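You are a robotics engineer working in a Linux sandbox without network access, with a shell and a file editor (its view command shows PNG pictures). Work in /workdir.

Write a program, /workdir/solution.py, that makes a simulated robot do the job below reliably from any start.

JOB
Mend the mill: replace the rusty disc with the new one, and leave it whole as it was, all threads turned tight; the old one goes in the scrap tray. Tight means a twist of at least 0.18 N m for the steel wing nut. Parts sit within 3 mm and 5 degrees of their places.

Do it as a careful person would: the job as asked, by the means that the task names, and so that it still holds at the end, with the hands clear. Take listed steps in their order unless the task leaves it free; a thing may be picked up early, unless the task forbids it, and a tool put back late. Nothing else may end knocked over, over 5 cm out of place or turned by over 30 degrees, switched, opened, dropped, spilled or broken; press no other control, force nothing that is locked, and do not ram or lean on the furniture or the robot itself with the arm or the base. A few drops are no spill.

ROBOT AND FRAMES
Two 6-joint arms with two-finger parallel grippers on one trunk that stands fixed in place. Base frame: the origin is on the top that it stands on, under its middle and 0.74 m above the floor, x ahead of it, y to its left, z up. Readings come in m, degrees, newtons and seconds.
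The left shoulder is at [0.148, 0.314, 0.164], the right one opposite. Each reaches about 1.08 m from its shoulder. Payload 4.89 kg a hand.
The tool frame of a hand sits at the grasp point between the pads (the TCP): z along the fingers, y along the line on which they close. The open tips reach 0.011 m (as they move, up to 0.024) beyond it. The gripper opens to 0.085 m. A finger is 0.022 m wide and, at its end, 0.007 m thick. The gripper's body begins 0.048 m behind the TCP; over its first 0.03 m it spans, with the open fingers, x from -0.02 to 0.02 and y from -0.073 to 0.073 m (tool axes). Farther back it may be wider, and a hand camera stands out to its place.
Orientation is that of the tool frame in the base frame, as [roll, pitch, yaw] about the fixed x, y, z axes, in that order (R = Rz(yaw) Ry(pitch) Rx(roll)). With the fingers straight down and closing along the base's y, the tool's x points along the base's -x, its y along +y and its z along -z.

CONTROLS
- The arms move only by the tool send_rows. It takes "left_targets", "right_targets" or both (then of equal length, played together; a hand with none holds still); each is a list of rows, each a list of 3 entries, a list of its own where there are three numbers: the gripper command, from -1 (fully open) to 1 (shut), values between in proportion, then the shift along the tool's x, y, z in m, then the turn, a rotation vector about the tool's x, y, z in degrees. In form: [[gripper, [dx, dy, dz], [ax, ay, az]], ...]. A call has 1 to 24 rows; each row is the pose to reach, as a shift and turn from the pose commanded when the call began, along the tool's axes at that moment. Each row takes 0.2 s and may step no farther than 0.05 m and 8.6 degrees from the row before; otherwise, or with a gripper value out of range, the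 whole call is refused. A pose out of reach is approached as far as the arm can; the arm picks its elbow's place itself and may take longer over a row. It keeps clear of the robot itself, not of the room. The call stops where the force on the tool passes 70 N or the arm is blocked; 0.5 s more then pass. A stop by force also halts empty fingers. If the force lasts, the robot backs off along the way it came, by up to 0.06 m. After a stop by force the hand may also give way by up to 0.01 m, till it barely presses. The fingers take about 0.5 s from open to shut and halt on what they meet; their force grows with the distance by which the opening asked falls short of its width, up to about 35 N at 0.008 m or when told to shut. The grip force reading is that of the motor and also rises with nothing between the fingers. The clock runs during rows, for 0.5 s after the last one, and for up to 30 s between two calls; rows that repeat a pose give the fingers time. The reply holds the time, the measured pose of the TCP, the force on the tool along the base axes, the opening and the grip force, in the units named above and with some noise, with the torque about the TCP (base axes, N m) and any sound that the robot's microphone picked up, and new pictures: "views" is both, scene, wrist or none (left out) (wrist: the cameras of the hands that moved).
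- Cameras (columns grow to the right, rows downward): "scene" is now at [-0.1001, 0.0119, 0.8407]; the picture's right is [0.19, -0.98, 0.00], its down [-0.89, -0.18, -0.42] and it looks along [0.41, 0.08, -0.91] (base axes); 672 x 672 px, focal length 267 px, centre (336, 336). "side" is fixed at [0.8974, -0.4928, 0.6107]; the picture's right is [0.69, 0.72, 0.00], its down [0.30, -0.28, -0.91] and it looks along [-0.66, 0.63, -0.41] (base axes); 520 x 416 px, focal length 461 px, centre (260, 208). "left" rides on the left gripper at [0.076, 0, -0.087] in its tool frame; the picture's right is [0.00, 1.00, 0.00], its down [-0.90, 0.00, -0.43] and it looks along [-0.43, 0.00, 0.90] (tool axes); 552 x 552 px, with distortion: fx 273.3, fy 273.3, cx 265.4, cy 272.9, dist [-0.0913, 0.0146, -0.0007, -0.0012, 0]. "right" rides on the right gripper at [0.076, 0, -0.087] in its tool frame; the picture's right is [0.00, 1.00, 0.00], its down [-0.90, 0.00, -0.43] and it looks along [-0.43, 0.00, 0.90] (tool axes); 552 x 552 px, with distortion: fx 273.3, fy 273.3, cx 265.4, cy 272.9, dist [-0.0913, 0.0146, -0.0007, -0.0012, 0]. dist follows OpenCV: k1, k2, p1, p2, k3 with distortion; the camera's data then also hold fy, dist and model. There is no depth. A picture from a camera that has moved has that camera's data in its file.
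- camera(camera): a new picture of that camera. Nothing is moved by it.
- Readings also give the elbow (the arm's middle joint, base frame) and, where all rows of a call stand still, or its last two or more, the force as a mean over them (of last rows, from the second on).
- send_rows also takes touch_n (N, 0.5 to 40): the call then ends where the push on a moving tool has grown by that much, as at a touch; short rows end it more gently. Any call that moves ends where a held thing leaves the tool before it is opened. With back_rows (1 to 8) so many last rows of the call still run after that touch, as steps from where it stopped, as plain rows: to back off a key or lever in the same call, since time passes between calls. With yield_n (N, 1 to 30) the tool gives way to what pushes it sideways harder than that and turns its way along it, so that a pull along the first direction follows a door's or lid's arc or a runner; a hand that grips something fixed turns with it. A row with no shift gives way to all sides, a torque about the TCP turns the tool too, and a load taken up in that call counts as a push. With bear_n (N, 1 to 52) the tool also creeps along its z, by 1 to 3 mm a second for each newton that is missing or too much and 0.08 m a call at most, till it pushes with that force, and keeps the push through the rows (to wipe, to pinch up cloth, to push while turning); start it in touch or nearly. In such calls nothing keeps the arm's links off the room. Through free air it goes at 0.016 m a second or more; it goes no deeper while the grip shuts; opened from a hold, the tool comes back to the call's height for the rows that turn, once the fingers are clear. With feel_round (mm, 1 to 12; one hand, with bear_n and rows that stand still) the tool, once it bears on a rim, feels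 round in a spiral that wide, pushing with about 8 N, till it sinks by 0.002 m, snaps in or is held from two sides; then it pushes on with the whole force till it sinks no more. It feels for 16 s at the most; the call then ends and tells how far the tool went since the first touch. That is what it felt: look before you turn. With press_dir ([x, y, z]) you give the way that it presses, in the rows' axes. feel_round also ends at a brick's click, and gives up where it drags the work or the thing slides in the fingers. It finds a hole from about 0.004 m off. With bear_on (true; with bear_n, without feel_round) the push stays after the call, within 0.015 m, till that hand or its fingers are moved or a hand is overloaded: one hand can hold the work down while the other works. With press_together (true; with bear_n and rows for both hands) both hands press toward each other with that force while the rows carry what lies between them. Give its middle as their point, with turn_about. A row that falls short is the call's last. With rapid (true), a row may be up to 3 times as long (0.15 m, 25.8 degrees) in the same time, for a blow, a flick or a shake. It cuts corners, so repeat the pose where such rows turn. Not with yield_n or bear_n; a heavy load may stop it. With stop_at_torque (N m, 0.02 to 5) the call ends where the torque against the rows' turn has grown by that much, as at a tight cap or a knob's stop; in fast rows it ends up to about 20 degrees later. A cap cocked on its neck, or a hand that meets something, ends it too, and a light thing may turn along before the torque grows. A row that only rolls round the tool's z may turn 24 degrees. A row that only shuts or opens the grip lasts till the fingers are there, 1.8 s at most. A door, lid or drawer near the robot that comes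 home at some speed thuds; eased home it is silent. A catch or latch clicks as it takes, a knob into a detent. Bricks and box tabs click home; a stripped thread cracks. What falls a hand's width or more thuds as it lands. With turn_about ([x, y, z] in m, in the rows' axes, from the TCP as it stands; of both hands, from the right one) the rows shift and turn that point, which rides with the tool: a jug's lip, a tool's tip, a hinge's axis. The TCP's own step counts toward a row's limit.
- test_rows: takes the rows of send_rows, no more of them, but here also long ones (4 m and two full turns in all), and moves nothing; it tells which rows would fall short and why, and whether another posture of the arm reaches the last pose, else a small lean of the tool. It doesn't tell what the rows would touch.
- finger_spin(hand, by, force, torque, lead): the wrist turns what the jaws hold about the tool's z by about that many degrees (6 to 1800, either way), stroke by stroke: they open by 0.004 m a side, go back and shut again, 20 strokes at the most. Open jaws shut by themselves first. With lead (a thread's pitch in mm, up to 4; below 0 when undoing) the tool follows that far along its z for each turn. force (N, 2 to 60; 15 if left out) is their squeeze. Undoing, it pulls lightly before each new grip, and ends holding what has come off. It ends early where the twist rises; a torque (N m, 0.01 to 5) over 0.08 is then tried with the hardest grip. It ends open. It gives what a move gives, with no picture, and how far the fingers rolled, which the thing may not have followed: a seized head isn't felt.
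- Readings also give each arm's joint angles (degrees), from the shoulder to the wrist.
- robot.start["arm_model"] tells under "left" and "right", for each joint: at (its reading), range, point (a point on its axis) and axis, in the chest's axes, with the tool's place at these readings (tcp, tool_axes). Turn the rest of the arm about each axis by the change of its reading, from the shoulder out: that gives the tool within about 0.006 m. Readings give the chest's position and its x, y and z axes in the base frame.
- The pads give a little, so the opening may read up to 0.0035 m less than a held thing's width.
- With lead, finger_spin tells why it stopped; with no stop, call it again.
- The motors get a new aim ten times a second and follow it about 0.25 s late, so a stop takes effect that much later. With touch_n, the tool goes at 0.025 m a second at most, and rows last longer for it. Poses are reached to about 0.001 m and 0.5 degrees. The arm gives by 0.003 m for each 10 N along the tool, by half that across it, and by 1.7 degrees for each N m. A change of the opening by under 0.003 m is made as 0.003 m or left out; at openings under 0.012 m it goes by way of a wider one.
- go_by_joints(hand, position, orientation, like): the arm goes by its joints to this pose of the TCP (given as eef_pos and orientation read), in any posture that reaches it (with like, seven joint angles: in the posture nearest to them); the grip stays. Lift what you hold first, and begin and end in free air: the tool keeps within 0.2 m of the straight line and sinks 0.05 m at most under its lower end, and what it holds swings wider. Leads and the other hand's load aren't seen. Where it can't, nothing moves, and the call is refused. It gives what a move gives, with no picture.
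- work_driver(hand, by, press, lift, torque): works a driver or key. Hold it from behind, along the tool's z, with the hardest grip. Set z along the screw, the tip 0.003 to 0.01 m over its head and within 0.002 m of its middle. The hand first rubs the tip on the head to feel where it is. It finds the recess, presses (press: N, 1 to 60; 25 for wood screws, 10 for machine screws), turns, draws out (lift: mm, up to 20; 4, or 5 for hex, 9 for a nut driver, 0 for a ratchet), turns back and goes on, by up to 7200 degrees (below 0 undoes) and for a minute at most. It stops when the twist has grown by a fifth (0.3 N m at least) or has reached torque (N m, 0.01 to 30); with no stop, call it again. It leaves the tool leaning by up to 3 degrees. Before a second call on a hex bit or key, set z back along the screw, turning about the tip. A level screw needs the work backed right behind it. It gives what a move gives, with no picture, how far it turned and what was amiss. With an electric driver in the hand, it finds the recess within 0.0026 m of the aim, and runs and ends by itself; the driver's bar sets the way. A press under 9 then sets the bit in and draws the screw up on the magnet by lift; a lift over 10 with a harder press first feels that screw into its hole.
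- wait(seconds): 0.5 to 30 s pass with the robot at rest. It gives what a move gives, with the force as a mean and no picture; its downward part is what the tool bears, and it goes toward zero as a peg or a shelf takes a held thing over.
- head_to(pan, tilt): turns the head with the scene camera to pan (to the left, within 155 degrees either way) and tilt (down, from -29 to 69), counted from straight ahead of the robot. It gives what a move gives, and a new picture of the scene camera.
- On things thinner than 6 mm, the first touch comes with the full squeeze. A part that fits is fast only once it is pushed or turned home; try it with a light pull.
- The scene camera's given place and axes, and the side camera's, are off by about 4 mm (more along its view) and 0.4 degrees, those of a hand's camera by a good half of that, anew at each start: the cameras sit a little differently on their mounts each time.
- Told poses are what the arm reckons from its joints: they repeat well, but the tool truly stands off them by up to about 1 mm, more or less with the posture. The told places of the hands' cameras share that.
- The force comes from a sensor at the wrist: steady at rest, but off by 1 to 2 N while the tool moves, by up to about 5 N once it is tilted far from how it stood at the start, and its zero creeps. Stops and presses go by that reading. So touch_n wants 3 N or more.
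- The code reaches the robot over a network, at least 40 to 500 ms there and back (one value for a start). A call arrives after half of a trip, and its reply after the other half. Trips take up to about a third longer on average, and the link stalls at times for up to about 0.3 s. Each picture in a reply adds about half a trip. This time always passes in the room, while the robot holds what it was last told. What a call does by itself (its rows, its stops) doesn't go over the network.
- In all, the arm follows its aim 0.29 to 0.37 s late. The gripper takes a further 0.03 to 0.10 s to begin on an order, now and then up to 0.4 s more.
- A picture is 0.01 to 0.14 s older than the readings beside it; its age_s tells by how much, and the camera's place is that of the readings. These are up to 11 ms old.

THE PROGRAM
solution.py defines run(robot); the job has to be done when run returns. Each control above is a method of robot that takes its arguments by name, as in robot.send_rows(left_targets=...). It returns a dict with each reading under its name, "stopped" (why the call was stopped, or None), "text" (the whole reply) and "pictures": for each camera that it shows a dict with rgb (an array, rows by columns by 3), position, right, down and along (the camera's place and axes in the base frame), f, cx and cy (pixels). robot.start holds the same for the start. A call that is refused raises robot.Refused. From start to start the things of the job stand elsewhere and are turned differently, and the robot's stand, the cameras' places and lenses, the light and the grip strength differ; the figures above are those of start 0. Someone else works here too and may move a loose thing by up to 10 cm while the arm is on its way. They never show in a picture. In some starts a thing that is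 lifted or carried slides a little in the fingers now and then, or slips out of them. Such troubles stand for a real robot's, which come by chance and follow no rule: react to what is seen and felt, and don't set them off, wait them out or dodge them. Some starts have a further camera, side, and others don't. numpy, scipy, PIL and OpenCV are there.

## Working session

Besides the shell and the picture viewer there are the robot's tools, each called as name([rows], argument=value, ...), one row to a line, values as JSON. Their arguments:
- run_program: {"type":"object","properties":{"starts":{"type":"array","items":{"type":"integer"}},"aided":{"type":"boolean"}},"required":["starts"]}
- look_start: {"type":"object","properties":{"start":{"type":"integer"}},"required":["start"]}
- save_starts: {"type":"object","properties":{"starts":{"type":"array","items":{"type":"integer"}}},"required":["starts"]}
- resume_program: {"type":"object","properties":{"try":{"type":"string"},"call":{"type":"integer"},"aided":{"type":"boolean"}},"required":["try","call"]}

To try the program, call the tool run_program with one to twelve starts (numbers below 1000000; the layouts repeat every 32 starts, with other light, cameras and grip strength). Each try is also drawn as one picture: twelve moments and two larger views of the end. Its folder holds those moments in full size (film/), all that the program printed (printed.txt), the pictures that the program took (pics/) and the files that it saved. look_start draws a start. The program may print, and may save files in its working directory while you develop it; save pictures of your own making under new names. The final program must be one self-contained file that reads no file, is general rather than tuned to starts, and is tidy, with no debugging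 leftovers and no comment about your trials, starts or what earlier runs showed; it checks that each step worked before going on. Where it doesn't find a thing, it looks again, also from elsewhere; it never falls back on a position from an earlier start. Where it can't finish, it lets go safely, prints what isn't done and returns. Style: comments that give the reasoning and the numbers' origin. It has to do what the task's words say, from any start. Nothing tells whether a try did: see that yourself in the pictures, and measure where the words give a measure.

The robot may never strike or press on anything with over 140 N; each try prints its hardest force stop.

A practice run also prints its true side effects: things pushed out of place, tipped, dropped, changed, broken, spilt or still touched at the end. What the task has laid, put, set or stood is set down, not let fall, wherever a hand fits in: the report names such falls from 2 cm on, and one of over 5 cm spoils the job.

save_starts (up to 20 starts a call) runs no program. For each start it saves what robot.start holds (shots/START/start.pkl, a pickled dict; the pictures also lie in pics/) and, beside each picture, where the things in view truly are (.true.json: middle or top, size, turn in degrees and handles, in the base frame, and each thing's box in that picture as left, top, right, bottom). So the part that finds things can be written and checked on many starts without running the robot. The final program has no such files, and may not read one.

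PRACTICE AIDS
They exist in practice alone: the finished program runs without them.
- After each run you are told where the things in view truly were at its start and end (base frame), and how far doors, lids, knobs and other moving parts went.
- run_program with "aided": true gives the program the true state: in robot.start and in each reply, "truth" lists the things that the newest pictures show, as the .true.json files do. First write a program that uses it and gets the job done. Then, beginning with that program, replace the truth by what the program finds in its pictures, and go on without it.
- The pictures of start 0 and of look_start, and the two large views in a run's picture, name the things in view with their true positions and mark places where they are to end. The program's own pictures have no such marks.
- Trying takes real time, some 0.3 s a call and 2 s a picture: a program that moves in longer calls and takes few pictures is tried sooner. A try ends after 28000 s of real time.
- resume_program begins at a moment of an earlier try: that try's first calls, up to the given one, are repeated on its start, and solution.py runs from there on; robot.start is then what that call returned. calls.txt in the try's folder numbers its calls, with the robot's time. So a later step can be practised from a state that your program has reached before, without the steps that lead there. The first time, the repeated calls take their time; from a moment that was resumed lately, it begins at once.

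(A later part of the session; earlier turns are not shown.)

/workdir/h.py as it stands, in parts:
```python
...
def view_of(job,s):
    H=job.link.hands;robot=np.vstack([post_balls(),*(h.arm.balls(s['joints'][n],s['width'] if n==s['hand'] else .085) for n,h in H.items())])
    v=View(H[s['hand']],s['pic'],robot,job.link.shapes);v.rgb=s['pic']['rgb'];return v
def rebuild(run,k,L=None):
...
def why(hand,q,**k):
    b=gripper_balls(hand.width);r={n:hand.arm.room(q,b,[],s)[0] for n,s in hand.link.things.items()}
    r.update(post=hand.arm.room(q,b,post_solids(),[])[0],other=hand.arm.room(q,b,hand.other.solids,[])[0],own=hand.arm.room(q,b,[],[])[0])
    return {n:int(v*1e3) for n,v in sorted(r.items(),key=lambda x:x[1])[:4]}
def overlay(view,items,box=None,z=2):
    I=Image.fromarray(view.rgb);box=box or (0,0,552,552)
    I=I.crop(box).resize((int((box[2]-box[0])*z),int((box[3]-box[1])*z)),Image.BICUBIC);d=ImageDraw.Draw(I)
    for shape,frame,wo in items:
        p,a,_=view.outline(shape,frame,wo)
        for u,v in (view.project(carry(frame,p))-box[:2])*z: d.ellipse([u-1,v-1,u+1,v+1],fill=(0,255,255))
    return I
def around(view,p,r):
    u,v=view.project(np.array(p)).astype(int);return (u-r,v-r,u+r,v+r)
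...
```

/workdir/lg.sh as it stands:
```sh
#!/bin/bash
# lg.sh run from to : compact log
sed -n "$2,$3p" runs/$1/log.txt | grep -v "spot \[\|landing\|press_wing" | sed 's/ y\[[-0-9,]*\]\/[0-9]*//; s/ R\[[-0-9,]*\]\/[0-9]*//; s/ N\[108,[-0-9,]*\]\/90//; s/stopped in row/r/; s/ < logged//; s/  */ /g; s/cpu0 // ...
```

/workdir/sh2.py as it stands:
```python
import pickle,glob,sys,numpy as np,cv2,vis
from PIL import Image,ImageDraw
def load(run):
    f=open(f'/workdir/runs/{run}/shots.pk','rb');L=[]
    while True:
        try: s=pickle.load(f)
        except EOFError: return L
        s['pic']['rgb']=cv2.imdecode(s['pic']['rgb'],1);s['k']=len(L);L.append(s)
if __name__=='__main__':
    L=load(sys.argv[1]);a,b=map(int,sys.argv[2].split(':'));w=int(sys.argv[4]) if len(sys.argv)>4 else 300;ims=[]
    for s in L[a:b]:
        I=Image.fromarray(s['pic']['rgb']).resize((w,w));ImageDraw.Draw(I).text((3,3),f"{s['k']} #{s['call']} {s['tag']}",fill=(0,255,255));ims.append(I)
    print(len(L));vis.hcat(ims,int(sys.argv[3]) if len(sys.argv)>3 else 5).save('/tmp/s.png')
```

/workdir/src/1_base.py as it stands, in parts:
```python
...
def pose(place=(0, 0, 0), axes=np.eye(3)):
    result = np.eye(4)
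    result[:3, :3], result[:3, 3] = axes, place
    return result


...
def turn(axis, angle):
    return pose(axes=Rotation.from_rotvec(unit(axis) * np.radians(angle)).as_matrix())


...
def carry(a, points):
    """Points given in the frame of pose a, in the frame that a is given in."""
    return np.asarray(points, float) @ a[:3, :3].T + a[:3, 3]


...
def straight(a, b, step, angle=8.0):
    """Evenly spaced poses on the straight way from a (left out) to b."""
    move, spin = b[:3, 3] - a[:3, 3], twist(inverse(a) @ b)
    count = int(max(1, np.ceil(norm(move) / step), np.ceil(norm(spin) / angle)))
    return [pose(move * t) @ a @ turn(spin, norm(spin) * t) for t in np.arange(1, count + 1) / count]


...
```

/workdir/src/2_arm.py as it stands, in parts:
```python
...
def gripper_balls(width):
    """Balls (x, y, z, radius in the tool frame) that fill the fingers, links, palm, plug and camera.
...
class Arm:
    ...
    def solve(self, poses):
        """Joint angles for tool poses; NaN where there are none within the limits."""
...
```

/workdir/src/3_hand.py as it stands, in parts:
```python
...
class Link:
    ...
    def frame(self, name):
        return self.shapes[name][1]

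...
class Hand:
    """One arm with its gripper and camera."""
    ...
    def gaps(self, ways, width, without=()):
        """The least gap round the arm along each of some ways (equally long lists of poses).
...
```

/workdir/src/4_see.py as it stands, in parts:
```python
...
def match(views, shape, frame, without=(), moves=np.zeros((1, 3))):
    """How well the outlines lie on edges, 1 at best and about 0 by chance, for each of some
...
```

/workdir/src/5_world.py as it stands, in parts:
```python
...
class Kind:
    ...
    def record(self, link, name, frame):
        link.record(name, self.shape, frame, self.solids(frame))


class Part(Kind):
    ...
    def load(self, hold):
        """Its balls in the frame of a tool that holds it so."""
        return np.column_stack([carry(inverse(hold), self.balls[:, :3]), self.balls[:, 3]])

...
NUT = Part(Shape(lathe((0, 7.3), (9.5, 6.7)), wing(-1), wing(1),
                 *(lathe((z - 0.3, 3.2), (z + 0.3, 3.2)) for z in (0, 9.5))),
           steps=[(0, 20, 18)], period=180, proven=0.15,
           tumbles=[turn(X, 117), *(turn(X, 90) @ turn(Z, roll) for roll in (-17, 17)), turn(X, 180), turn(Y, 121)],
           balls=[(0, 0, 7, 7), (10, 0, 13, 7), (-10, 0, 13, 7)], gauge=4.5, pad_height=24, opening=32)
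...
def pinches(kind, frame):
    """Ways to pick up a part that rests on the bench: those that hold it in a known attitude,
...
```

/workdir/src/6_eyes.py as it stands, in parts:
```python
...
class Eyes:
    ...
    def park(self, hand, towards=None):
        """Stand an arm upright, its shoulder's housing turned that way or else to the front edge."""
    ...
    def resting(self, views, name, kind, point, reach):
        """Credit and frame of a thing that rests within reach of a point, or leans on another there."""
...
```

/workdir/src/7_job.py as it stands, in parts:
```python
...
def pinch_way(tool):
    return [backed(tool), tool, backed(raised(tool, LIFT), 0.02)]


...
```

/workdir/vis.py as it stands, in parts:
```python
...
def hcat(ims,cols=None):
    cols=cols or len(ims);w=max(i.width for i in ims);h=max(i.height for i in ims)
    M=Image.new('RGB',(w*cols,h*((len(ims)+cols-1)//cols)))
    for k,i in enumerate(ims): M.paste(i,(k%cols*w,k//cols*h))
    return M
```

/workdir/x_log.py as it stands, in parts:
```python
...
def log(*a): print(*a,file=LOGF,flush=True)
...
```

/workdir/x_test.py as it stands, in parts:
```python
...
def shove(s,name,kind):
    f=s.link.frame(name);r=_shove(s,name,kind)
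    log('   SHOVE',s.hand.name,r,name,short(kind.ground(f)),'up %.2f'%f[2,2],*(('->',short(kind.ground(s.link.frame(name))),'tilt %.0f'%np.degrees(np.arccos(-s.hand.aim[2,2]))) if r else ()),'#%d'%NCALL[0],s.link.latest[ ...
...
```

View /tmp/s.png

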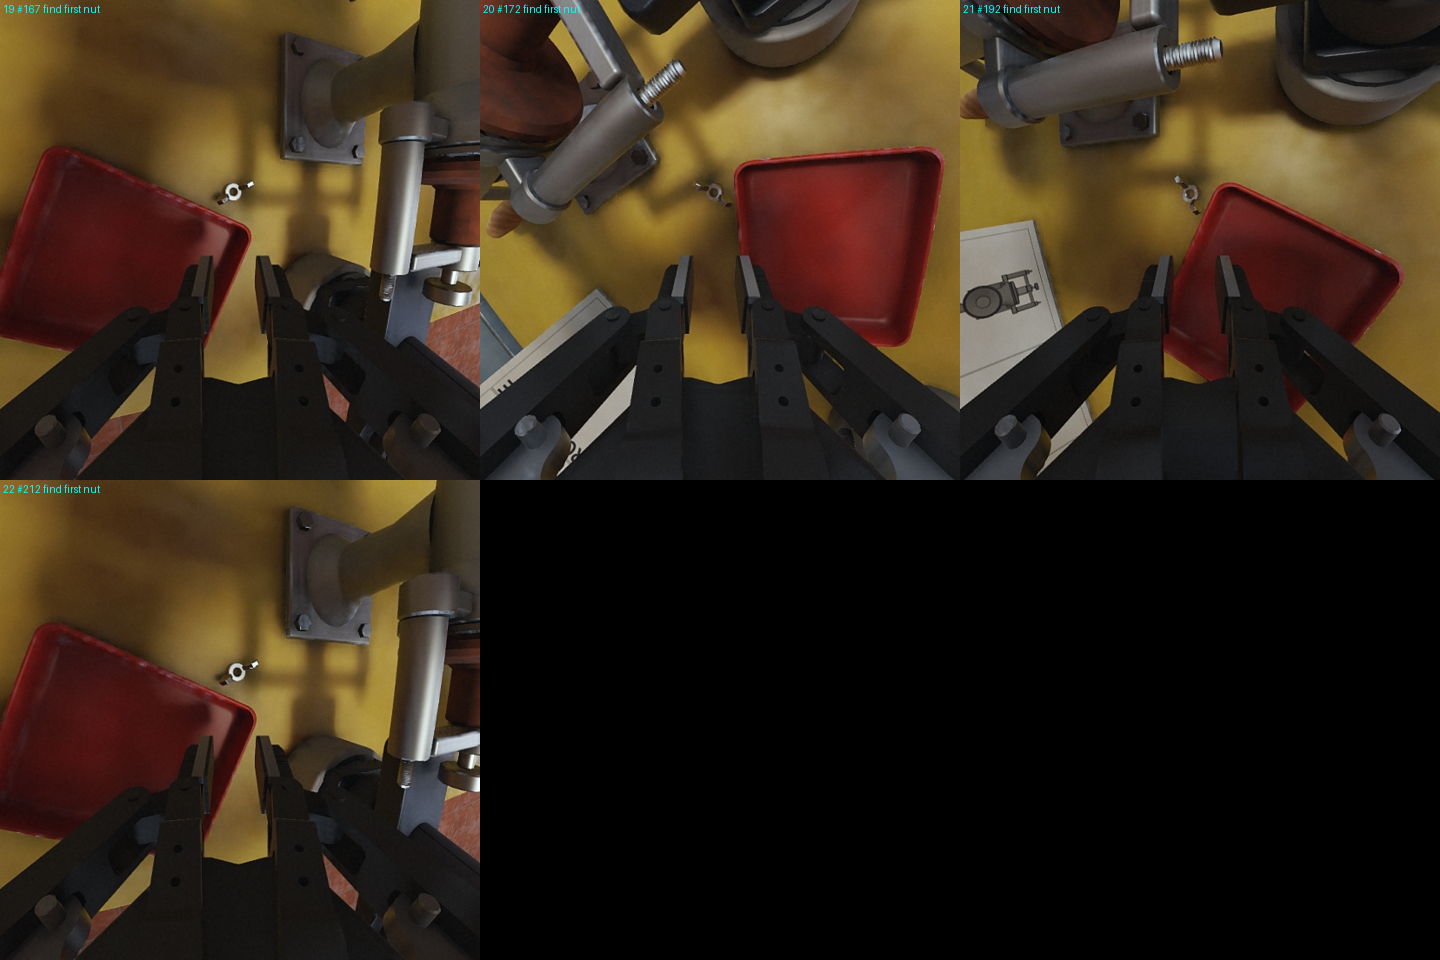

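```bash
cd /workdir && cat > blk.py <<'E'
from h import *
def study(run,k,name='first nut',frame=None):
    job,L=rebuild(run,k);link=job.link;f=link.frame(name) if frame is None else frame
    NUT.record(link,name,f)
    print(run,f[:3,3]*1e3,f[2,2],list(link.things))
    for hand in (job.eyes.hand,job.eyes.hand.other):
        if hand is not job.eyes.hand: job.eyes.park(job.eyes.hand,job.eyes.hand.arm.shoulder-f[:3,3])
        for label,p in zip(('exact','rough'),pinches(NUT,f)):
            ways=[pinch_way(f@h) for h,_ in p.holds];r={}
            for wo in ((),('tray',),('clutter',),('tray','clutter'),('mill','yoke','rusty disc','studs'),tuple(link.things)):
                g=hand.gaps(ways,p.opening,[name,*wo]);r['+'.join(wo)[:14]]=(int((g>0).sum()),round(g.max()*1e3,1))
            print('  ',hand.name,label,len(ways),r)
    return job
if __name__=='__main__':
    study('048_start313',22)
    f=pose((.0705,.0484,.0108))@turn(Z,-76)@turn(X,117)
    study('048_start307',47,frame=f)
    L=sh2.load('048_start305');ks=[s['k'] for s in L if s['call'] in range(186,260) and 'nut' in s['tag']];print(ks)
    study('048_start305',ks[-1])
    L=sh2.load('048_start320');print(len(L));study('048_start320',len(L)-1)
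E
python3 blk.py
```

```text
048_start313 [111.91  97.93   0.3 ] 0.9999999999999999 ['mill', 'yoke', 'studs', 'rusty disc', 'room', 'clutter', 'second nut', 'tray', 'new disc', 'first nut']
   right exact 16 {'': (0, np.float64(-9.1)), 'tray': (4, np.float64(9.2)), 'clutter': (0, np.float64(-9.1)), 'tray+clutter': (4, np.float64(9.2)), 'mill+yoke+rust': (4, np.float64(6.5)), 'mill+yoke+stud': (14, np.float64(55.2))}
   right rough 168 {'': (0, np.float64(-0.5)), 'tray': (9, np.float64(6.3)), 'clutter': (0, np.float64(-0.5)), 'tray+clutter': (17, np.float64(6.3)), 'mill+yoke+rust': (22, np.float64(6.0)), 'mill+yoke+stud': (105, np.float64(84.2))}
   left exact 16 {'': (0, np.float64(-9.1)), 'tray': (0, np.float64(-9.1)), 'clutter': (0, np.float64(-9.1)), 'tray+clutter': (0, np.float64(-9.1)), 'mill+yoke+rust': (2, np.float64(2.3)), 'mill+yoke+stud': (4, np.float64(28.1))}
   left rough 168 {'': (0, np.float64(-0.1)), 'tray': (3, np.float64(5.1)), 'clutter': (0, np.float64(-0.1)), 'tray+clutter': (16, np.float64(6.3)), 'mill+yoke+rust': (12, np.float64(6.0)), 'mill+yoke+stud': (87, np.float64(89.9))}
048_start307 [70.5 48.4 10.8] -0.45399049973954675 ['mill', 'yoke', 'studs', 'rusty disc', 'room', 'clutter', 'second nut', 'tray', 'new disc', 'first nut']
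   right exact 12 {'': (0, np.float64(-31.9)), 'tray': (0, np.float64(-31.9)), 'clutter': (0, np.float64(-31.9)), 'tray+clutter': (0, np.float64(-31.9)), 'mill+yoke+rust': (0, np.float64(-31.9)), 'mill+yoke+stud': (0, np.float64(-31.9))}
   right rough 72 {'': (0, np.float64(-19.7)), 'tray': (0, np.float64(-19.7)), 'clutter': (0, np.float64(-19.7)), 'tray+clutter': (0, np.float64(-19.7)), 'mill+yoke+rust': (0, np.float64(-1.6)), 'mill+yoke+stud': (14, np.float64(19.0))}
   left exact 12 {'': (0, np.float64(-25.4)), 'tray': (0, np.float64(-25.4)), 'clutter': (0, np.float64(-25.4)), 'tray+clutter': (0, np.float64(-25.4)), 'mill+yoke+rust': (0, np.float64(-25.4)), 'mill+yoke+stud': (0, np.float64(-25.4))}
   left rough 72 {'': (0, np.float64(-19.7)), 'tray': (0, np.float64(-19.7)), 'clutter': (0, np.float64(-19.7)), 'tray+clutter': (0, np.float64(-19.7)), 'mill+yoke+rust': (0, np.float64(-12.9)), 'mill+yoke+stud': (14, np.float64(19.0))}
[22, 23, 24, 25, 26, 27, 28, 29]
048_start305 [239.21  75.55  10.77] -0.45399049973954664 ['mill', 'yoke', 'studs', 'rusty disc', 'room', 'clutter', 'second nut', 'tray', 'new disc', 'first nut']
   right exact 12 {'': (0, np.float64(-11.7)), 'tray': (0, np.float64(-11.7)), 'clutter': (2, np.float64(5.5)), 'tray+clutter': (2, np.float64(5.5)), 'mill+yoke+rust': (1, np.float64(4.4)), 'mill+yoke+stud': (12, np.float64(167.6))}
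   right rough 72 {'': (0, np.float64(-3.0)), 'tray': (0, np.float64(-3.0)), 'clutter': (4, np.float64(6.0)), 'tray+clutter': (4, np.float64(6.0)), 'mill+yoke+rust': (29, np.float64(6.3)), 'mill+yoke+stud': (60, np.float64(173.4))}
   left exact 12 {'': (0, np.float64(-15.6)), 'tray': (0, np.float64(-15.6)), 'clutter': (4, np.float64(6.1)), 'tray+clutter': (4, np.float64(6.1)), 'mill+yoke+rust': (0, np.float64(-15.6)), 'mill+yoke+stud': (10, np.float64(167.6))}
   left rough 72 {'': (20, np.float64(6.3)), 'tray': (22, np.float64(6.3)), 'clutter': (31, np.float64(6.3)), 'tray+clutter': (33, np.float64(6.3)), 'mill+yoke+rust': (20, np.float64(6.3)), 'mill+yoke+stud': (45, np.float64(173.4))}
45
048_start320 [ 63.5  -23.03  20.  ] -0.9999999999999999 ['mill', 'yoke', 'studs', 'rusty disc', 'room', 'clutter', 'second nut', 'tray', 'new disc', 'first nut']
   left exact 12 {'': (0, np.float64(-28.7)), 'tray': (0, np.float64(-28.7)), 'clutter': (0, np.float64(-28.7)), 'tray+clutter': (0, np.float64(-28.7)), 'mill+yoke+rust': (0, np.float64(-28.7)), 'mill+yoke+stud': (0, np.float64(-28.7))}
   left rough 72 {'': (1, np.float64(1.0)), 'tray': (1, np.float64(2.4)), 'clutter': (1, np.float64(1.0)), 'tray+clutter': (1, np.float64(2.4)), 'mill+yoke+rust': (1, np.float64(1.0)), 'mill+yoke+stud': (3, np.float64(4.0))}
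   right exact 12 {'': (0, np.float64(-50.0)), 'tray': (0, np.float64(-50.0)), 'clutter': (0, np.float64(-28.7)), 'tray+clutter': (0, np.float64(-28.7)), 'mill+yoke+rust': (0, np.float64(-46.1)), 'mill+yoke+stud': (0, np.float64(-28.7))}
   right rough 72 {'': (1, np.float64(1.0)), 'tray': (1, np.float64(2.4)), 'clutter': (1, np.float64(1.0)), 'tray+clutter': (1, np.float64(2.4)), 'mill+yoke+rust': (1, np.float64(1.0)), 'mill+yoke+stud': (4, np.float64(4.0))}
```

```bash
cd /workdir && n=$(grep -n "DROPPED" runs/048_start320/log.txt | head -1 | cut -d: -f1); ./lg.sh 048_start320 $n $((n+45)) 210; n=$(grep -n "DROPPED" runs/048_start305/log.txt | head -1 | cut -d: -f1); ./lg.sh 048_start305 $n $((n+32)) 210
```

```text
 DROPPED at [90.5 36.3 37.5]
 find first nut <[63.5 22. 20. ] up-1.00 y-151> err [-0.5 2. 0.2] views 4 proof 0.38 #195 410.1
 #202 425.4 r 2: touch [88.5 50.7 28. ] [-1.1, 0.0, -1.7] 0.0
 SHOVE left True first nut <[63.5 22. 0. ] up1.00 y0> up -1.00 -> <[63.5 4. 0. ] up1.00 y0> tilt 45 #203 426.9
 find first nut <[63.5 21.8 20. ] up-1.00 y29> err [-0.5 1.8 0.2] views 3 proof 0.38 #217 454.3
 #223 468.6 r 4: touch [88.4 50.5 28.4] [-1.1, 0.7, -1.4] 0.0
FAIL Trouble('the fingers met something on their way to the first nut') #224 N[206,22,21]/0 n[134,160,125]/90 n[64,20,10]/180
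 find first nut <[63.5 21.8 20. ] up-1.00 y29> err [-0.5 1.8 0.2] views 1 proof 0.39 #229 477.4
 #235 491.4 r 6: touch [88.1 40.3 27.8] [-0.7, 0.8, -1.6] 0.0
 SHOVE left True first nut <[63.5 21.8 0. ] up1.00 y0> up -1.00 -> <[63.5 3.8 0. ] up1.00 y0> tilt 45 #236 493.1
 find first nut <[62.9 22. 20. ] up-1.00 y-151> err [-1.1 2. 0.1] views 3 proof 0.42 #249 517.9
 SHOVE left False first nut <[62.9 22. -0. ] up1.00 y0> up -1.00 #249 517.9
 SHOVE right False first nut <[62.9 22. -0. ] up1.00 y0> up -1.00 #254 535.6
FAIL NoRoom('there is no room to get at the first nut') #257 N[206,22,21]/0 n[134,160,125]/90 n[64,20,10]/180
 refused #258 [115.4 3.1 89.4] choices left hand would fall short: row 3, 4, 5, 6 (row 3: joint 1 at its end (1 is at the shoulder); short by 0.072 m and 8.0 d
 find first nut <[63.3 21.4 20. ] up-1.00 y-150> err [-0.7 1.4 0.2] views 4 proof 0.39 #281 588.4
 #287 602.5 r 4: touch [88.3 44.7 27.6] [0.8, -0.6, 0.3] 0.0
 SHOVE left True first nut <[63.3 21.4 0. ] up1.00 y0> up -1.00 -> <[63.3 3.4 0. ] up1.00 y0> tilt 45 #288 604.2
 find first nut <[63.5 22. 20. ] up-1.00 y-150> err [-0.5 2. 0.2] views 3 proof 0.35 #303 637.5
 #309 652.4 r 6: touch [88.6 40.4 27.3] [0.8, 0.2, -2.7] 0.0
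 SHOVE left True first nut <[63.5 22. 0. ] up1.00 y0> up -1.00 -> <[ 63.5 -23. 0. ] up1.00 y0> tilt 45 #310 654.0
 find first nut <[62.9 21.5 20. ] up-1.00 y-150> err None views 3 proof 0.34 #324 678.4
 SHOVE left False first nut <[62.9 21.5 0. ] up1.00 y0> up -1.00 #324 678.4
 SHOVE right False first nut <[62.9 21.5 0. ] up1.00 y0> up -1.00 #329 699.7
FAIL NoRoom('there is no room to get at the first nut') #333 
CYCLE 1 False 704.7
 DROPPED at [129.5 55.1 40.5]
 find first nut <[174.8 17.5 10.8] up-0.45 y108> err [-0.8 -0.9 0.3] views 3 proof 0.33 #164 293.8
 CARRY right False cpu 1 293.8
 CARRY left False cpu 1 315.7
 SHOVE right True first nut <[183.2 20.1 0. ] up1.00 y0> up -0.45 -> <[222.1 42.6 0. ] up1.00 y0> tilt 45 #183 345.0
 find first nut <[210.7 33.7 10.8] up-0.45 y71> err [-1.1 0.8 0.3] views 3 proof 0.36 #197 361.9
 CARRY right False cpu 1 361.9
 CARRY left False cpu 1 381.9
 SHOVE right True first nut <[218.9 30.8 0. ] up1.00 y0> up -0.45 -> <[241.4 69.7 0. ] up1.00 y0> tilt 62 #216 412.3
 find first nut <[216.7 36.6 10.8] up-0.45 y65> err [-0.3 -0.1 0.3] views 3 proof 0.44 #229 430.7
 CARRY right False cpu 1 430.7
 CARRY left False cpu 1 449.8
 SHOVE right True first nut <[224.7 32.9 0. ] up1.00 y0> up -0.45 -> <[247.2 71.8 0. ] up1.00 y0> tilt 62 #248 481.1
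 find first nut <[232.3 43. 10.8] up-0.45 y63> err [-0.9 0.1 0.3] views 3 proof 0.37 #264 502.8
 CARRY right False cpu 1 502.8
 best set down the first nut (<[229.2 153.1 10.8] up-0.45 y-146>,0,-0.0187) gap 8
 pick first nut <[232.3 43. 10.8] up-0.45 y63> tilt 15 to axis 131 (0.05,0.0345,0.004)
 clasp ['first nut'] #280 548.4 w 35.6 N[-5,-121,21]/0 n[66,-110,125]/90 n[241,39,7]/115
 #286 563.0 r 13: touch [222.6 163.8 25.3] [0.3, 0.1, 1.2] 0.0356
 let_go [] #288 565.4 w 50.0 N[-5,-121,21]/0 n[66,-110,125]/90 n[224,161,6]/117
 CARRY left True cpu 10 565.4
 find first nut <[229.2 153.1 10.8] up-0.45 y-146> err [ 0.3 -0.6 0.3] views 1 proof 0.23 #299 592.5
 best set down the first nut (<[ -4. -310.4 0. ] up1.00 y15>,20,-0.0117) gap 4
 pick first nut <[229.2 153.1 10.8] up-0.45 y-146> tilt 35 to axis 82 (0.05,0.0345,0.004)
 clasp ['first nut'] #309 608.3 w 36.0 N[-5,-121,21]/0 n[66,-110,125]/90 n[226,162,7]/113
 #317 635.1 r 9: touch [ -9.2 -291. 20.9] [-3.1, -1.8, -3.5] 0.036
 let_go [] #319 637.5 w 50.4 N[-5,-121,21]/0 n[66,-110,125]/90 n[-4,-305,10]/0
```

```bash
cd /workdir && n=$(grep -n "FAIL Slip" runs/048_start307/log.txt | head -1 | cut -d: -f1); ./lg.sh 048_start307 $n $((n+45)) 210
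```

```text
FAIL Slip('a part slipped out of the fingers') #129 275.3 check_load < send < travel < set_down < take_off < remove_nut < undo_nut N[-3,-141,21]/0 n[66,-10,125]/90 n[75,-279,7]/90
 find first nut <[ 69.3 -287.8 7.3] up0.00 y145> err [-0.1 -0.7 0.3] views 3 proof 0.53 #141 289.5
 best set down the first nut (<[ -18.7 -240.7 0. ] up1.00 y-30>,0,-0.00983) gap 7
 pick first nut <[ 69.3 -287.8 7.3] up0.00 y145> tilt 55 to axis 35 (0.05,0.0345,0.004)
 let_go [] #150 304.7 w 50.4 N[-3,-141,21]/0 n[66,-10,125]/90 n[43,-301,6]/117
FAIL Trouble('the fingers missed the first nut') #150 304.7 clasp < g < take < pick_up < pick_up < carry_off < carry_off < transfer < ready < undo_nut N[-3,-141,21]/0 n[66,-10,125]/90 n[43,-301,6]/117
 find first nut <[ 37. -295.1 10.8] up-0.45 y42> err [-0.1 -0.6 0.3] views 3 proof 0.31 #165 324.4
 best set down the first nut (<[ 217.5 -122.1 10.8] up-0.45 y103>,0,-0.0239) gap 8
 pick first nut <[ 37. -295.1 10.8] up-0.45 y42> tilt 45 to axis 158 (0.05,0.0345,0.004)
 clasp ['first nut'] #173 338.4 w 35.5 N[-3,-141,21]/0 n[66,-10,125]/90 n[43,-301,7]/114
 #177 346.0 r 4: the held thing left the tool [ 63.5 -229.8 42.1] [0.8, 0.5, 0.9] 0.0
FAIL Slip('a part slipped out of the fingers') #178 347.2 check_load < send < travel < set_down < carry_off < carry_off < transfer < ready < undo_nut N[-3,-141,21]/0 n[66,-10,125]/90 n[35,-278,7]/90
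 find first nut <[ 25.7 -273.9 7.3] up0.00 y64> err [-0.4 -0.2 0.3] views 3 proof 0.48 #192 367.4
 best set down the first nut (<[ 217.2 -135.8 7.3] up0.00 y64>,0,-0.024) gap 8
 pick first nut <[ 25.7 -273.9 7.3] up0.00 y64> tilt 45 to axis 135 (0.05,0.0345,0.004)
 let_go [] #201 385.7 w 49.9 N[-3,-141,21]/0 n[66,-10,125]/90 n[6,-273,7]/90
FAIL Trouble('the fingers missed the first nut') #201 385.7 clasp < g < take < pick_up < pick_up < carry_off < carry_off < transfer < ready < undo_nut N[-3,-141,21]/0 n[66,-10,125]/90 n[6,-273,7]/90
 find first nut <[ 15.5 -275.6 7.3] up0.00 y-99> err [-0.2 -1.1 0.3] views 3 proof 0.28 #214 403.1
 best set down the first nut (<[ -3.6 -290.7 0. ] up1.00 y15>,0,-0.00983) gap 7
 pick first nut <[ 15.5 -275.6 7.3] up0.00 y-99> tilt 55 to axis 35 (0.05,0.0345,0.004)
 let_go [] #224 420.1 w 49.6 N[-3,-141,21]/0 n[66,-10,125]/90 n[17,-275,18]/121
FAIL Trouble('the fingers missed the first nut') #224 420.1 clasp < g < take < pick_up < pick_up < carry_off < carry_off < transfer < ready < undo_nut N[-3,-141,21]/0 n[66,-10,125]/90 n[17,-275,18]/121
 find first nut <[ 25.8 -276.4 24. ] up-0.52 y-9> err [ 0.4 -0.1 0.9] views 3 proof 0.11 #238 447.6
 SHOVE right True first nut <[ 17.4 -275.1 0. ] up1.00 y0> up -0.52 -> <[ 26.4 -259.5 0. ] up1.00 y0> tilt 45 #246 464.9
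 find first nut <[ 25.2 -244.9 10.8] up-0.45 y-81> err [ 0.5 -0.2 0.3] views 3 proof 0.57 #261 487.9
 best set down the first nut (<[ -3.6 -290.7 0. ] up1.00 y15>,10,-0.00983) gap 5
 pick first nut <[ 25.2 -244.9 10.8] up-0.45 y-81> tilt 65 to axis 52 (0.05,0.0345,0.004)
 clasp ['first nut'] #269 502.6 w 36.0 N[-3,-141,21]/0 n[66,-10,125]/90 n[16,-246,7]/114
 #277 521.5 r 10: touch [ -8.2 -271.4 25. ] [0.3, 0.4, 2.0] 0.036
 let_go [] #279 524.5 w 50.4 N[-3,-141,21]/0 n[66,-10,125]/90 n[-4,-287,10]/0
 CARRY right True cpu 3 524.5
 find first nut <[ -3.6 -286.5 0.3] up1.00 y16> err [0.4 0.5 0.1] views 3 proof 0.12 #291 542.9
DONE undo_nut #292 542.9 cpu 94 N[-3,-141,21]/0 n[66,-10,125]/90 n[-4,-287,10]/0
 find first nut <[ -3.6 -286.5 0.3] up1.00 y16> err [0.4 0.5 0.1] views 1 proof 0.26 #296 550.4
```

```bash
cd /workdir && cat > st.py <<'E'
import glob,re,collections,sys
S=collections.defaultdict(list)
for f in sorted(glob.glob('runs/0[34]*/log.txt')):
    run=f.split('/')[1]
    if int(run[:3])<int(sys.argv[1]): continue
    L=open(f).read().split('\n')
    for i,l in enumerate(L):
        m=re.match(r'\s+pick (\w+ nut) <\[(.*?)\] up(\S+) y(\S+)> tilt (\d+) to axis (\d+) \((.*)\)',l)
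        if not m or m[3]=='1.00': continue
        nxt=' '.join(L[i+1:i+4]);res='?'
        for x in L[i+1:i+6]:
            if 'clasp' in x and 'FAIL' not in x: res='ok';break
            if 'FAIL' in x: res='miss' if 'missed' in x else 'met' if 'met some' in x else 'other';break
        S[m[3],int(m[5]),int(m[6])//30*30].append((res,run))
for k in sorted(S): print(k,collections.Counter(r for r,_ in S[k]).most_common(),[n for r,n in S[k] if r!='ok'])
E
python3 st.py 40; ls runs | cut -c1-3 | uniq -c | tail -15
```

```text
('-0.45', 0, 90) [('other', 1), ('ok', 1)] ['042_start118']
('-0.45', 15, 90) [('ok', 3)] []
('-0.45', 15, 120) [('ok', 2)] []
('-0.45', 30, 90) [('ok', 1)] []
('-0.45', 30, 120) [('ok', 5)] []
('-0.45', 35, 60) [('ok', 2)] []
('-0.45', 45, 60) [('ok', 2)] []
('-0.45', 45, 150) [('ok', 3)] []
('-0.45', 55, 60) [('ok', 4)] []
('-0.45', 65, 30) [('ok', 8)] []
('0.00', 0, 90) [('ok', 1)] []
('0.00', 15, 90) [('ok', 1)] []
('0.00', 30, 90) [('ok', 1)] []
('0.00', 30, 120) [('ok', 1), ('miss', 1)] ['043_start150']
('0.00', 35, 30) [('ok', 1)] []
('0.00', 45, 120) [('miss', 2)] ['043_start143', '048_start307']
('0.00', 55, 30) [('miss', 2)] ['048_start307', '048_start307']
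('0.00', 65, 0) [('ok', 4)] []
     12 034
      1 035
      1 036
      1 037
     12 038
      1 039
      1 040
      1 041
     12 042
     12 043
      1 044
      1 045
     12 046
     12 047
     12 048
```

```bash
cd /workdir && cat > ov.py <<'E'
from h import *
ims=[]
for run,calls in (('048_start307',(141,192,214)),):
    L=sh2.load(run)
    for c in calls:
        k=max(s['k'] for s in L if s['call']<=c);job,_=rebuild(run,k+1,L);e=job.eyes
        s=L[k];T=[x for x in s['truth'] if 'nut' in x['name'] and x['centre'][2]<.05];print(T)
        vs=[view_of(job,L[j]) for j in (k-1,k)];q,f=e.resting(vs,'first nut',NUT,np.array(T[0]['centre']),.0125);print(q,f[:3,3]*1e3,f[:3,:3])
        for v in vs:
            b=around(v,T[0]['centre'],40);ims+= [overlay(v,[],b,4),overlay(v,[(NUT.shape,f,['first nut'])],b,4)]
vis.hcat(ims,4).save('/tmp/s.png')
E
python3 ov.py
```

```text
[{'name': 'steel wing nut', 'centre': [0.075, -0.279, 0.007], 'size': [0.036, 0.015, 0.02], 'yaw': -35.0, 'tilt': 90, 'foot_top_z': [-0.005, 0.02]}]
0.5823549260922793 [  69.23 -287.77    7.28] [[-0.78  0.24  0.57]
 [ 0.55 -0.17  0.82]
 [ 0.29  0.96  0.  ]]
[{'name': 'steel wing nut', 'centre': [0.035, -0.278, 0.007], 'size': [0.036, 0.015, 0.02], 'yaw': 62.0, 'tilt': 90, 'foot_top_z': [-0.005, 0.02]}]
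0.5117502831651977 [  25.73 -273.92    7.28] [[ 0.42 -0.13  0.9 ]
 [ 0.86 -0.26 -0.44]
 [ 0.29  0.96  0.  ]]
[{'name': 'steel wing nut', 'centre': [0.006, -0.273, 0.007], 'size': [0.036, 0.015, 0.02], 'yaw': 85.0, 'tilt': 90, 'foot_top_z': [-0.005, 0.02]}]
0.36872649743994973 [  15.52 -275.51    7.28] [[-0.14 -0.04 -0.99]
 [-0.95 -0.29  0.15]
 [-0.29  0.96  0.  ]]
```

View /tmp/s.png

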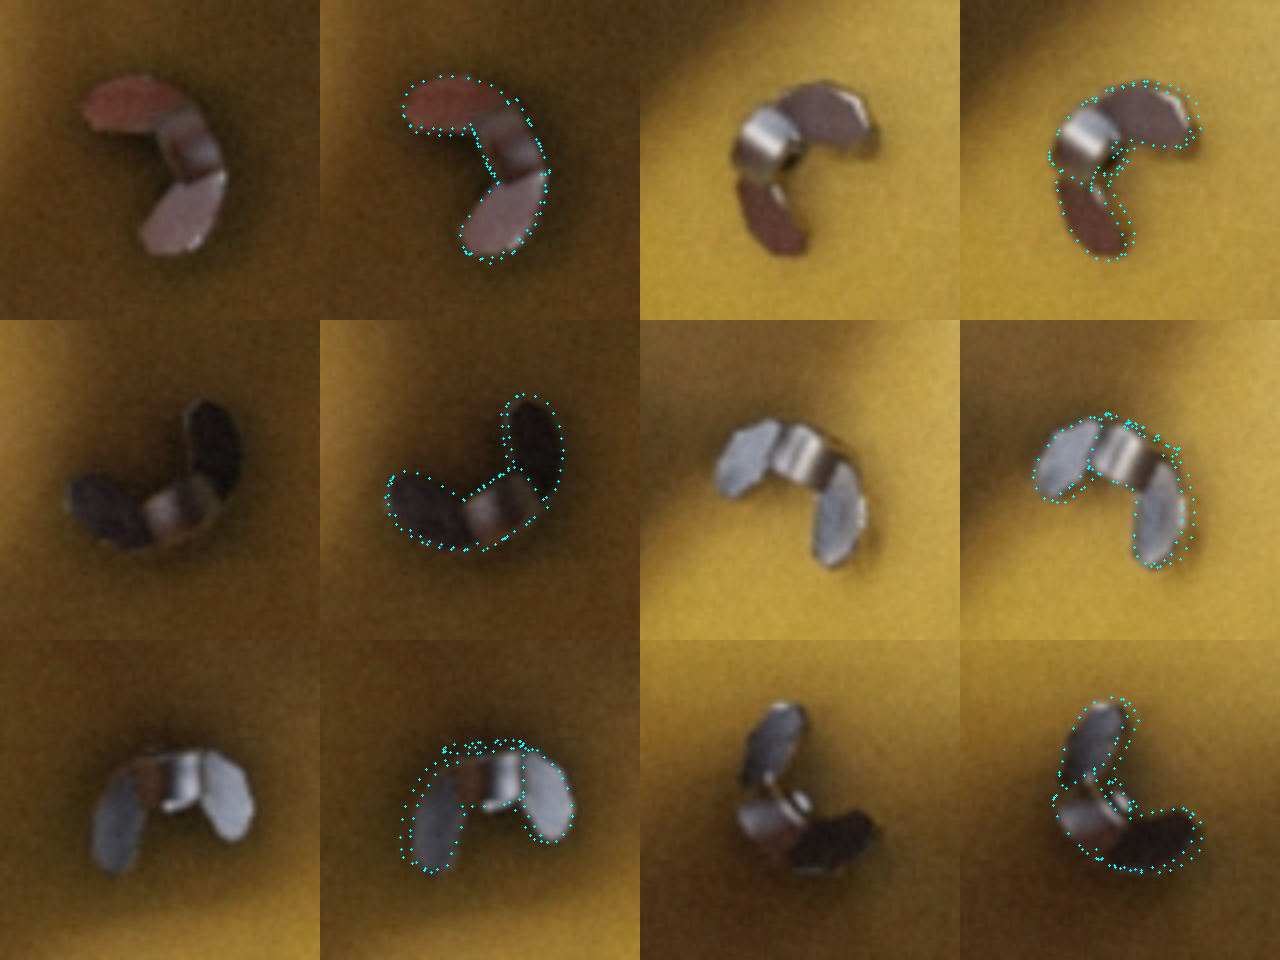

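```bash
cd /workdir && ls runs/048_start320 | head; sed -n '199,203p' runs/048_start320/calls.txt | cut -c1-300; python3 sh2.py 048_start320 24:30 3 480; python3 - <<'E'
import sh2
L=sh2.load('048_start320');print([(s['k'],s['call']) for s in L if 180<s['call']<240])
E
```

```text
calls.txt
film
film.png
log.txt
pics
printed.txt
shots.pk
solution.py
199 420.7 s send_rows
200 421.9 s send_rows
201 424.2 s send_rows
202 425.4 s send_rows
203 426.9 s send_rows
45
[(25, 185), (26, 189), (27, 195), (28, 208), (29, 212), (30, 217), (31, 229)]
```

View /tmp/s.png

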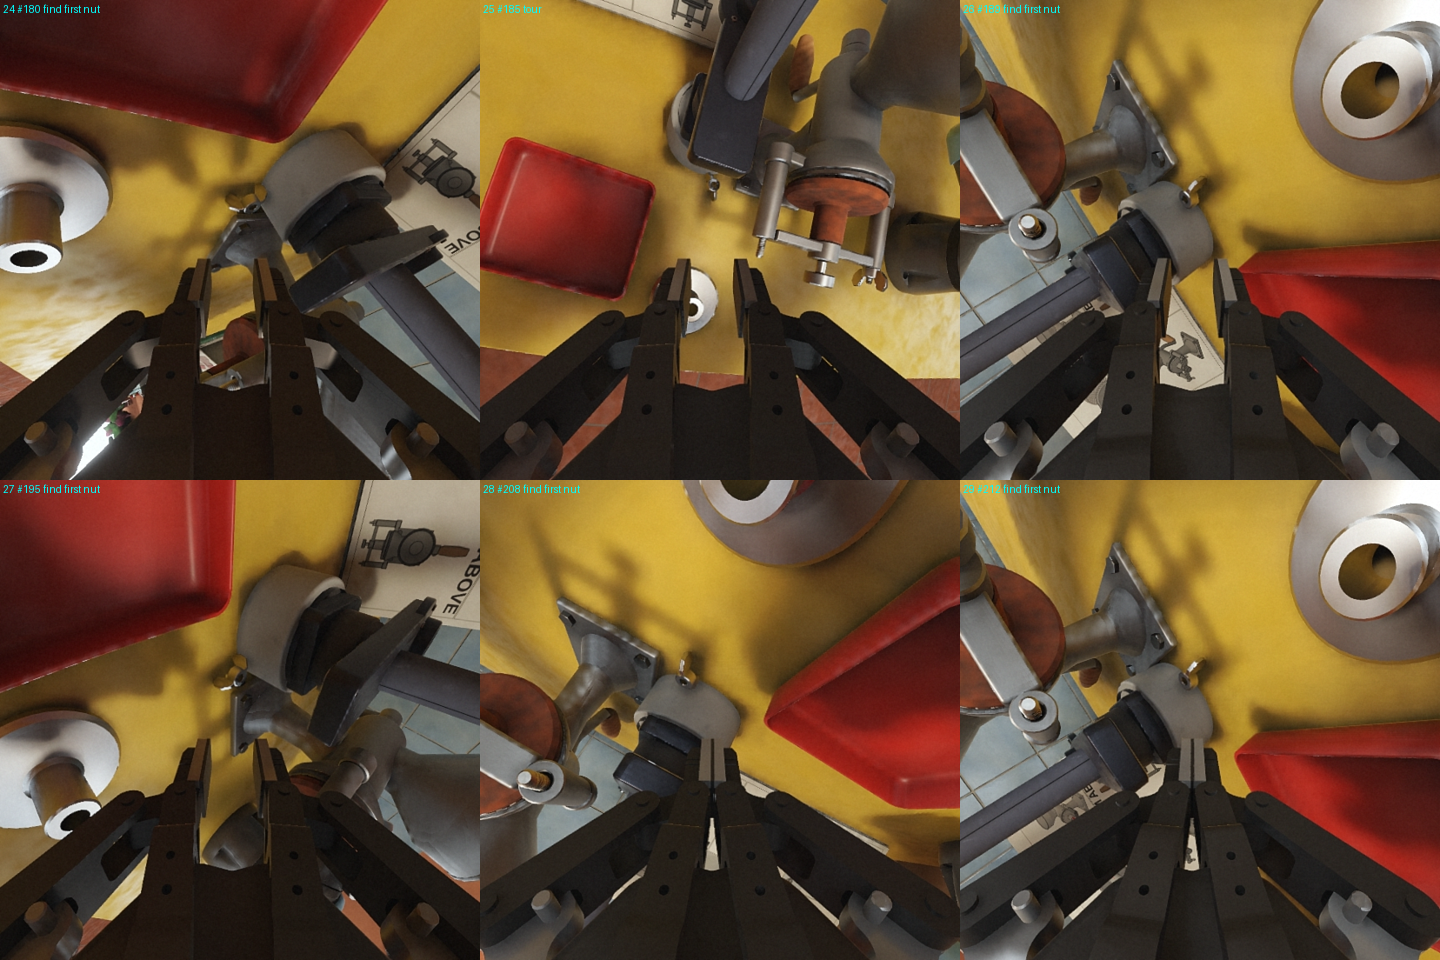

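```bash
cd /workdir && cat > t1.py <<'E'
from h import *
job,L=rebuild('048_start320',27);link=job.link;hand=job.hand
f=pose((.0635,.022,.02))@turn(Z,-151)@turn(X,180);NUT.record(link,'first nut',f)
_l=Hand.line
def line(s,goal,*a,**k):
    if k.get('touch_n')==10:
        print('start',s.aim[:3,3]*1e3,'z',s.aim[:3,2],'x',s.aim[:3,0],'end',goal[:3,3]*1e3)
        for p in straight(s.aim,goal,.004):
            q=s.arm.solve(p)[0];print(p[:3,3]*1e3,why(s,q))
        b=gripper_balls(0);P=carry(s.aim,b[:,:3])
        for n,sol in link.things.items():
            for i,x in enumerate(sol):
                d=x(P)-b[:,3]
                if d.min()<.012 and n!='room': print(n,i,round(d.min()*1e3,1),b[d.argmin()]*1e3,P[d.argmin()]*1e3)
    return _l(s,goal,*a,**k)
Hand.line=line
print(job.shove('first nut',NUT))
E
python3 t1.py
```

```text
start [87.61 51.   27.39] z [-0.71 -0.   -0.71] x [-0.71 -0.    0.71] end [87.61 22.29 27.39]
[87.61 47.41 27.39] {'studs': 0, 'yoke': 2, 'room': 3, 'rusty disc': 5}
[87.61 43.82 27.39] {'studs': 0, 'yoke': 1, 'room': 3, 'post': 4}
[87.61 40.23 27.39] {'studs': 0, 'yoke': 1, 'room': 3, 'post': 3}
[87.61 36.65 27.39] {'studs': 0, 'yoke': 1, 'post': 2, 'room': 3}
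[87.61 33.06 27.39] {'studs': 0, 'first nut': 1, 'post': 2, 'yoke': 2}
[87.61 29.47 27.39] {'first nut': -1, 'studs': 1, 'post': 2, 'room': 3}
[87.61 25.88 27.39] {'first nut': -3, 'post': 1, 'studs': 2, 'room': 3}
[87.61 22.29 27.39] {'first nut': -6, 'post': 1, 'studs': 3, 'room': 3}
mill 4 11.7 [  83.    6. -101.   19.] [100.34  57.   157.5 ]
mill 10 9.1 [ 7.   3.5 20.2  4.5] [68.38 54.5  18.06]
yoke 1 3.3 [  58.    0. -113.   14.] [126.5   51.   148.31]
yoke 2 5.7 [  8.  50. -88.  12.] [144.18 101.    95.27]
yoke 3 2.4 [  58.    0. -113.   14.] [126.5   51.   148.31]
studs 1 0.4 [   0.    0. -122.   38.] [173.88  51.   113.66]
rusty disc 0 4.0 [  83.    6. -101.   19.] [100.34  57.   157.5 ]
True
```

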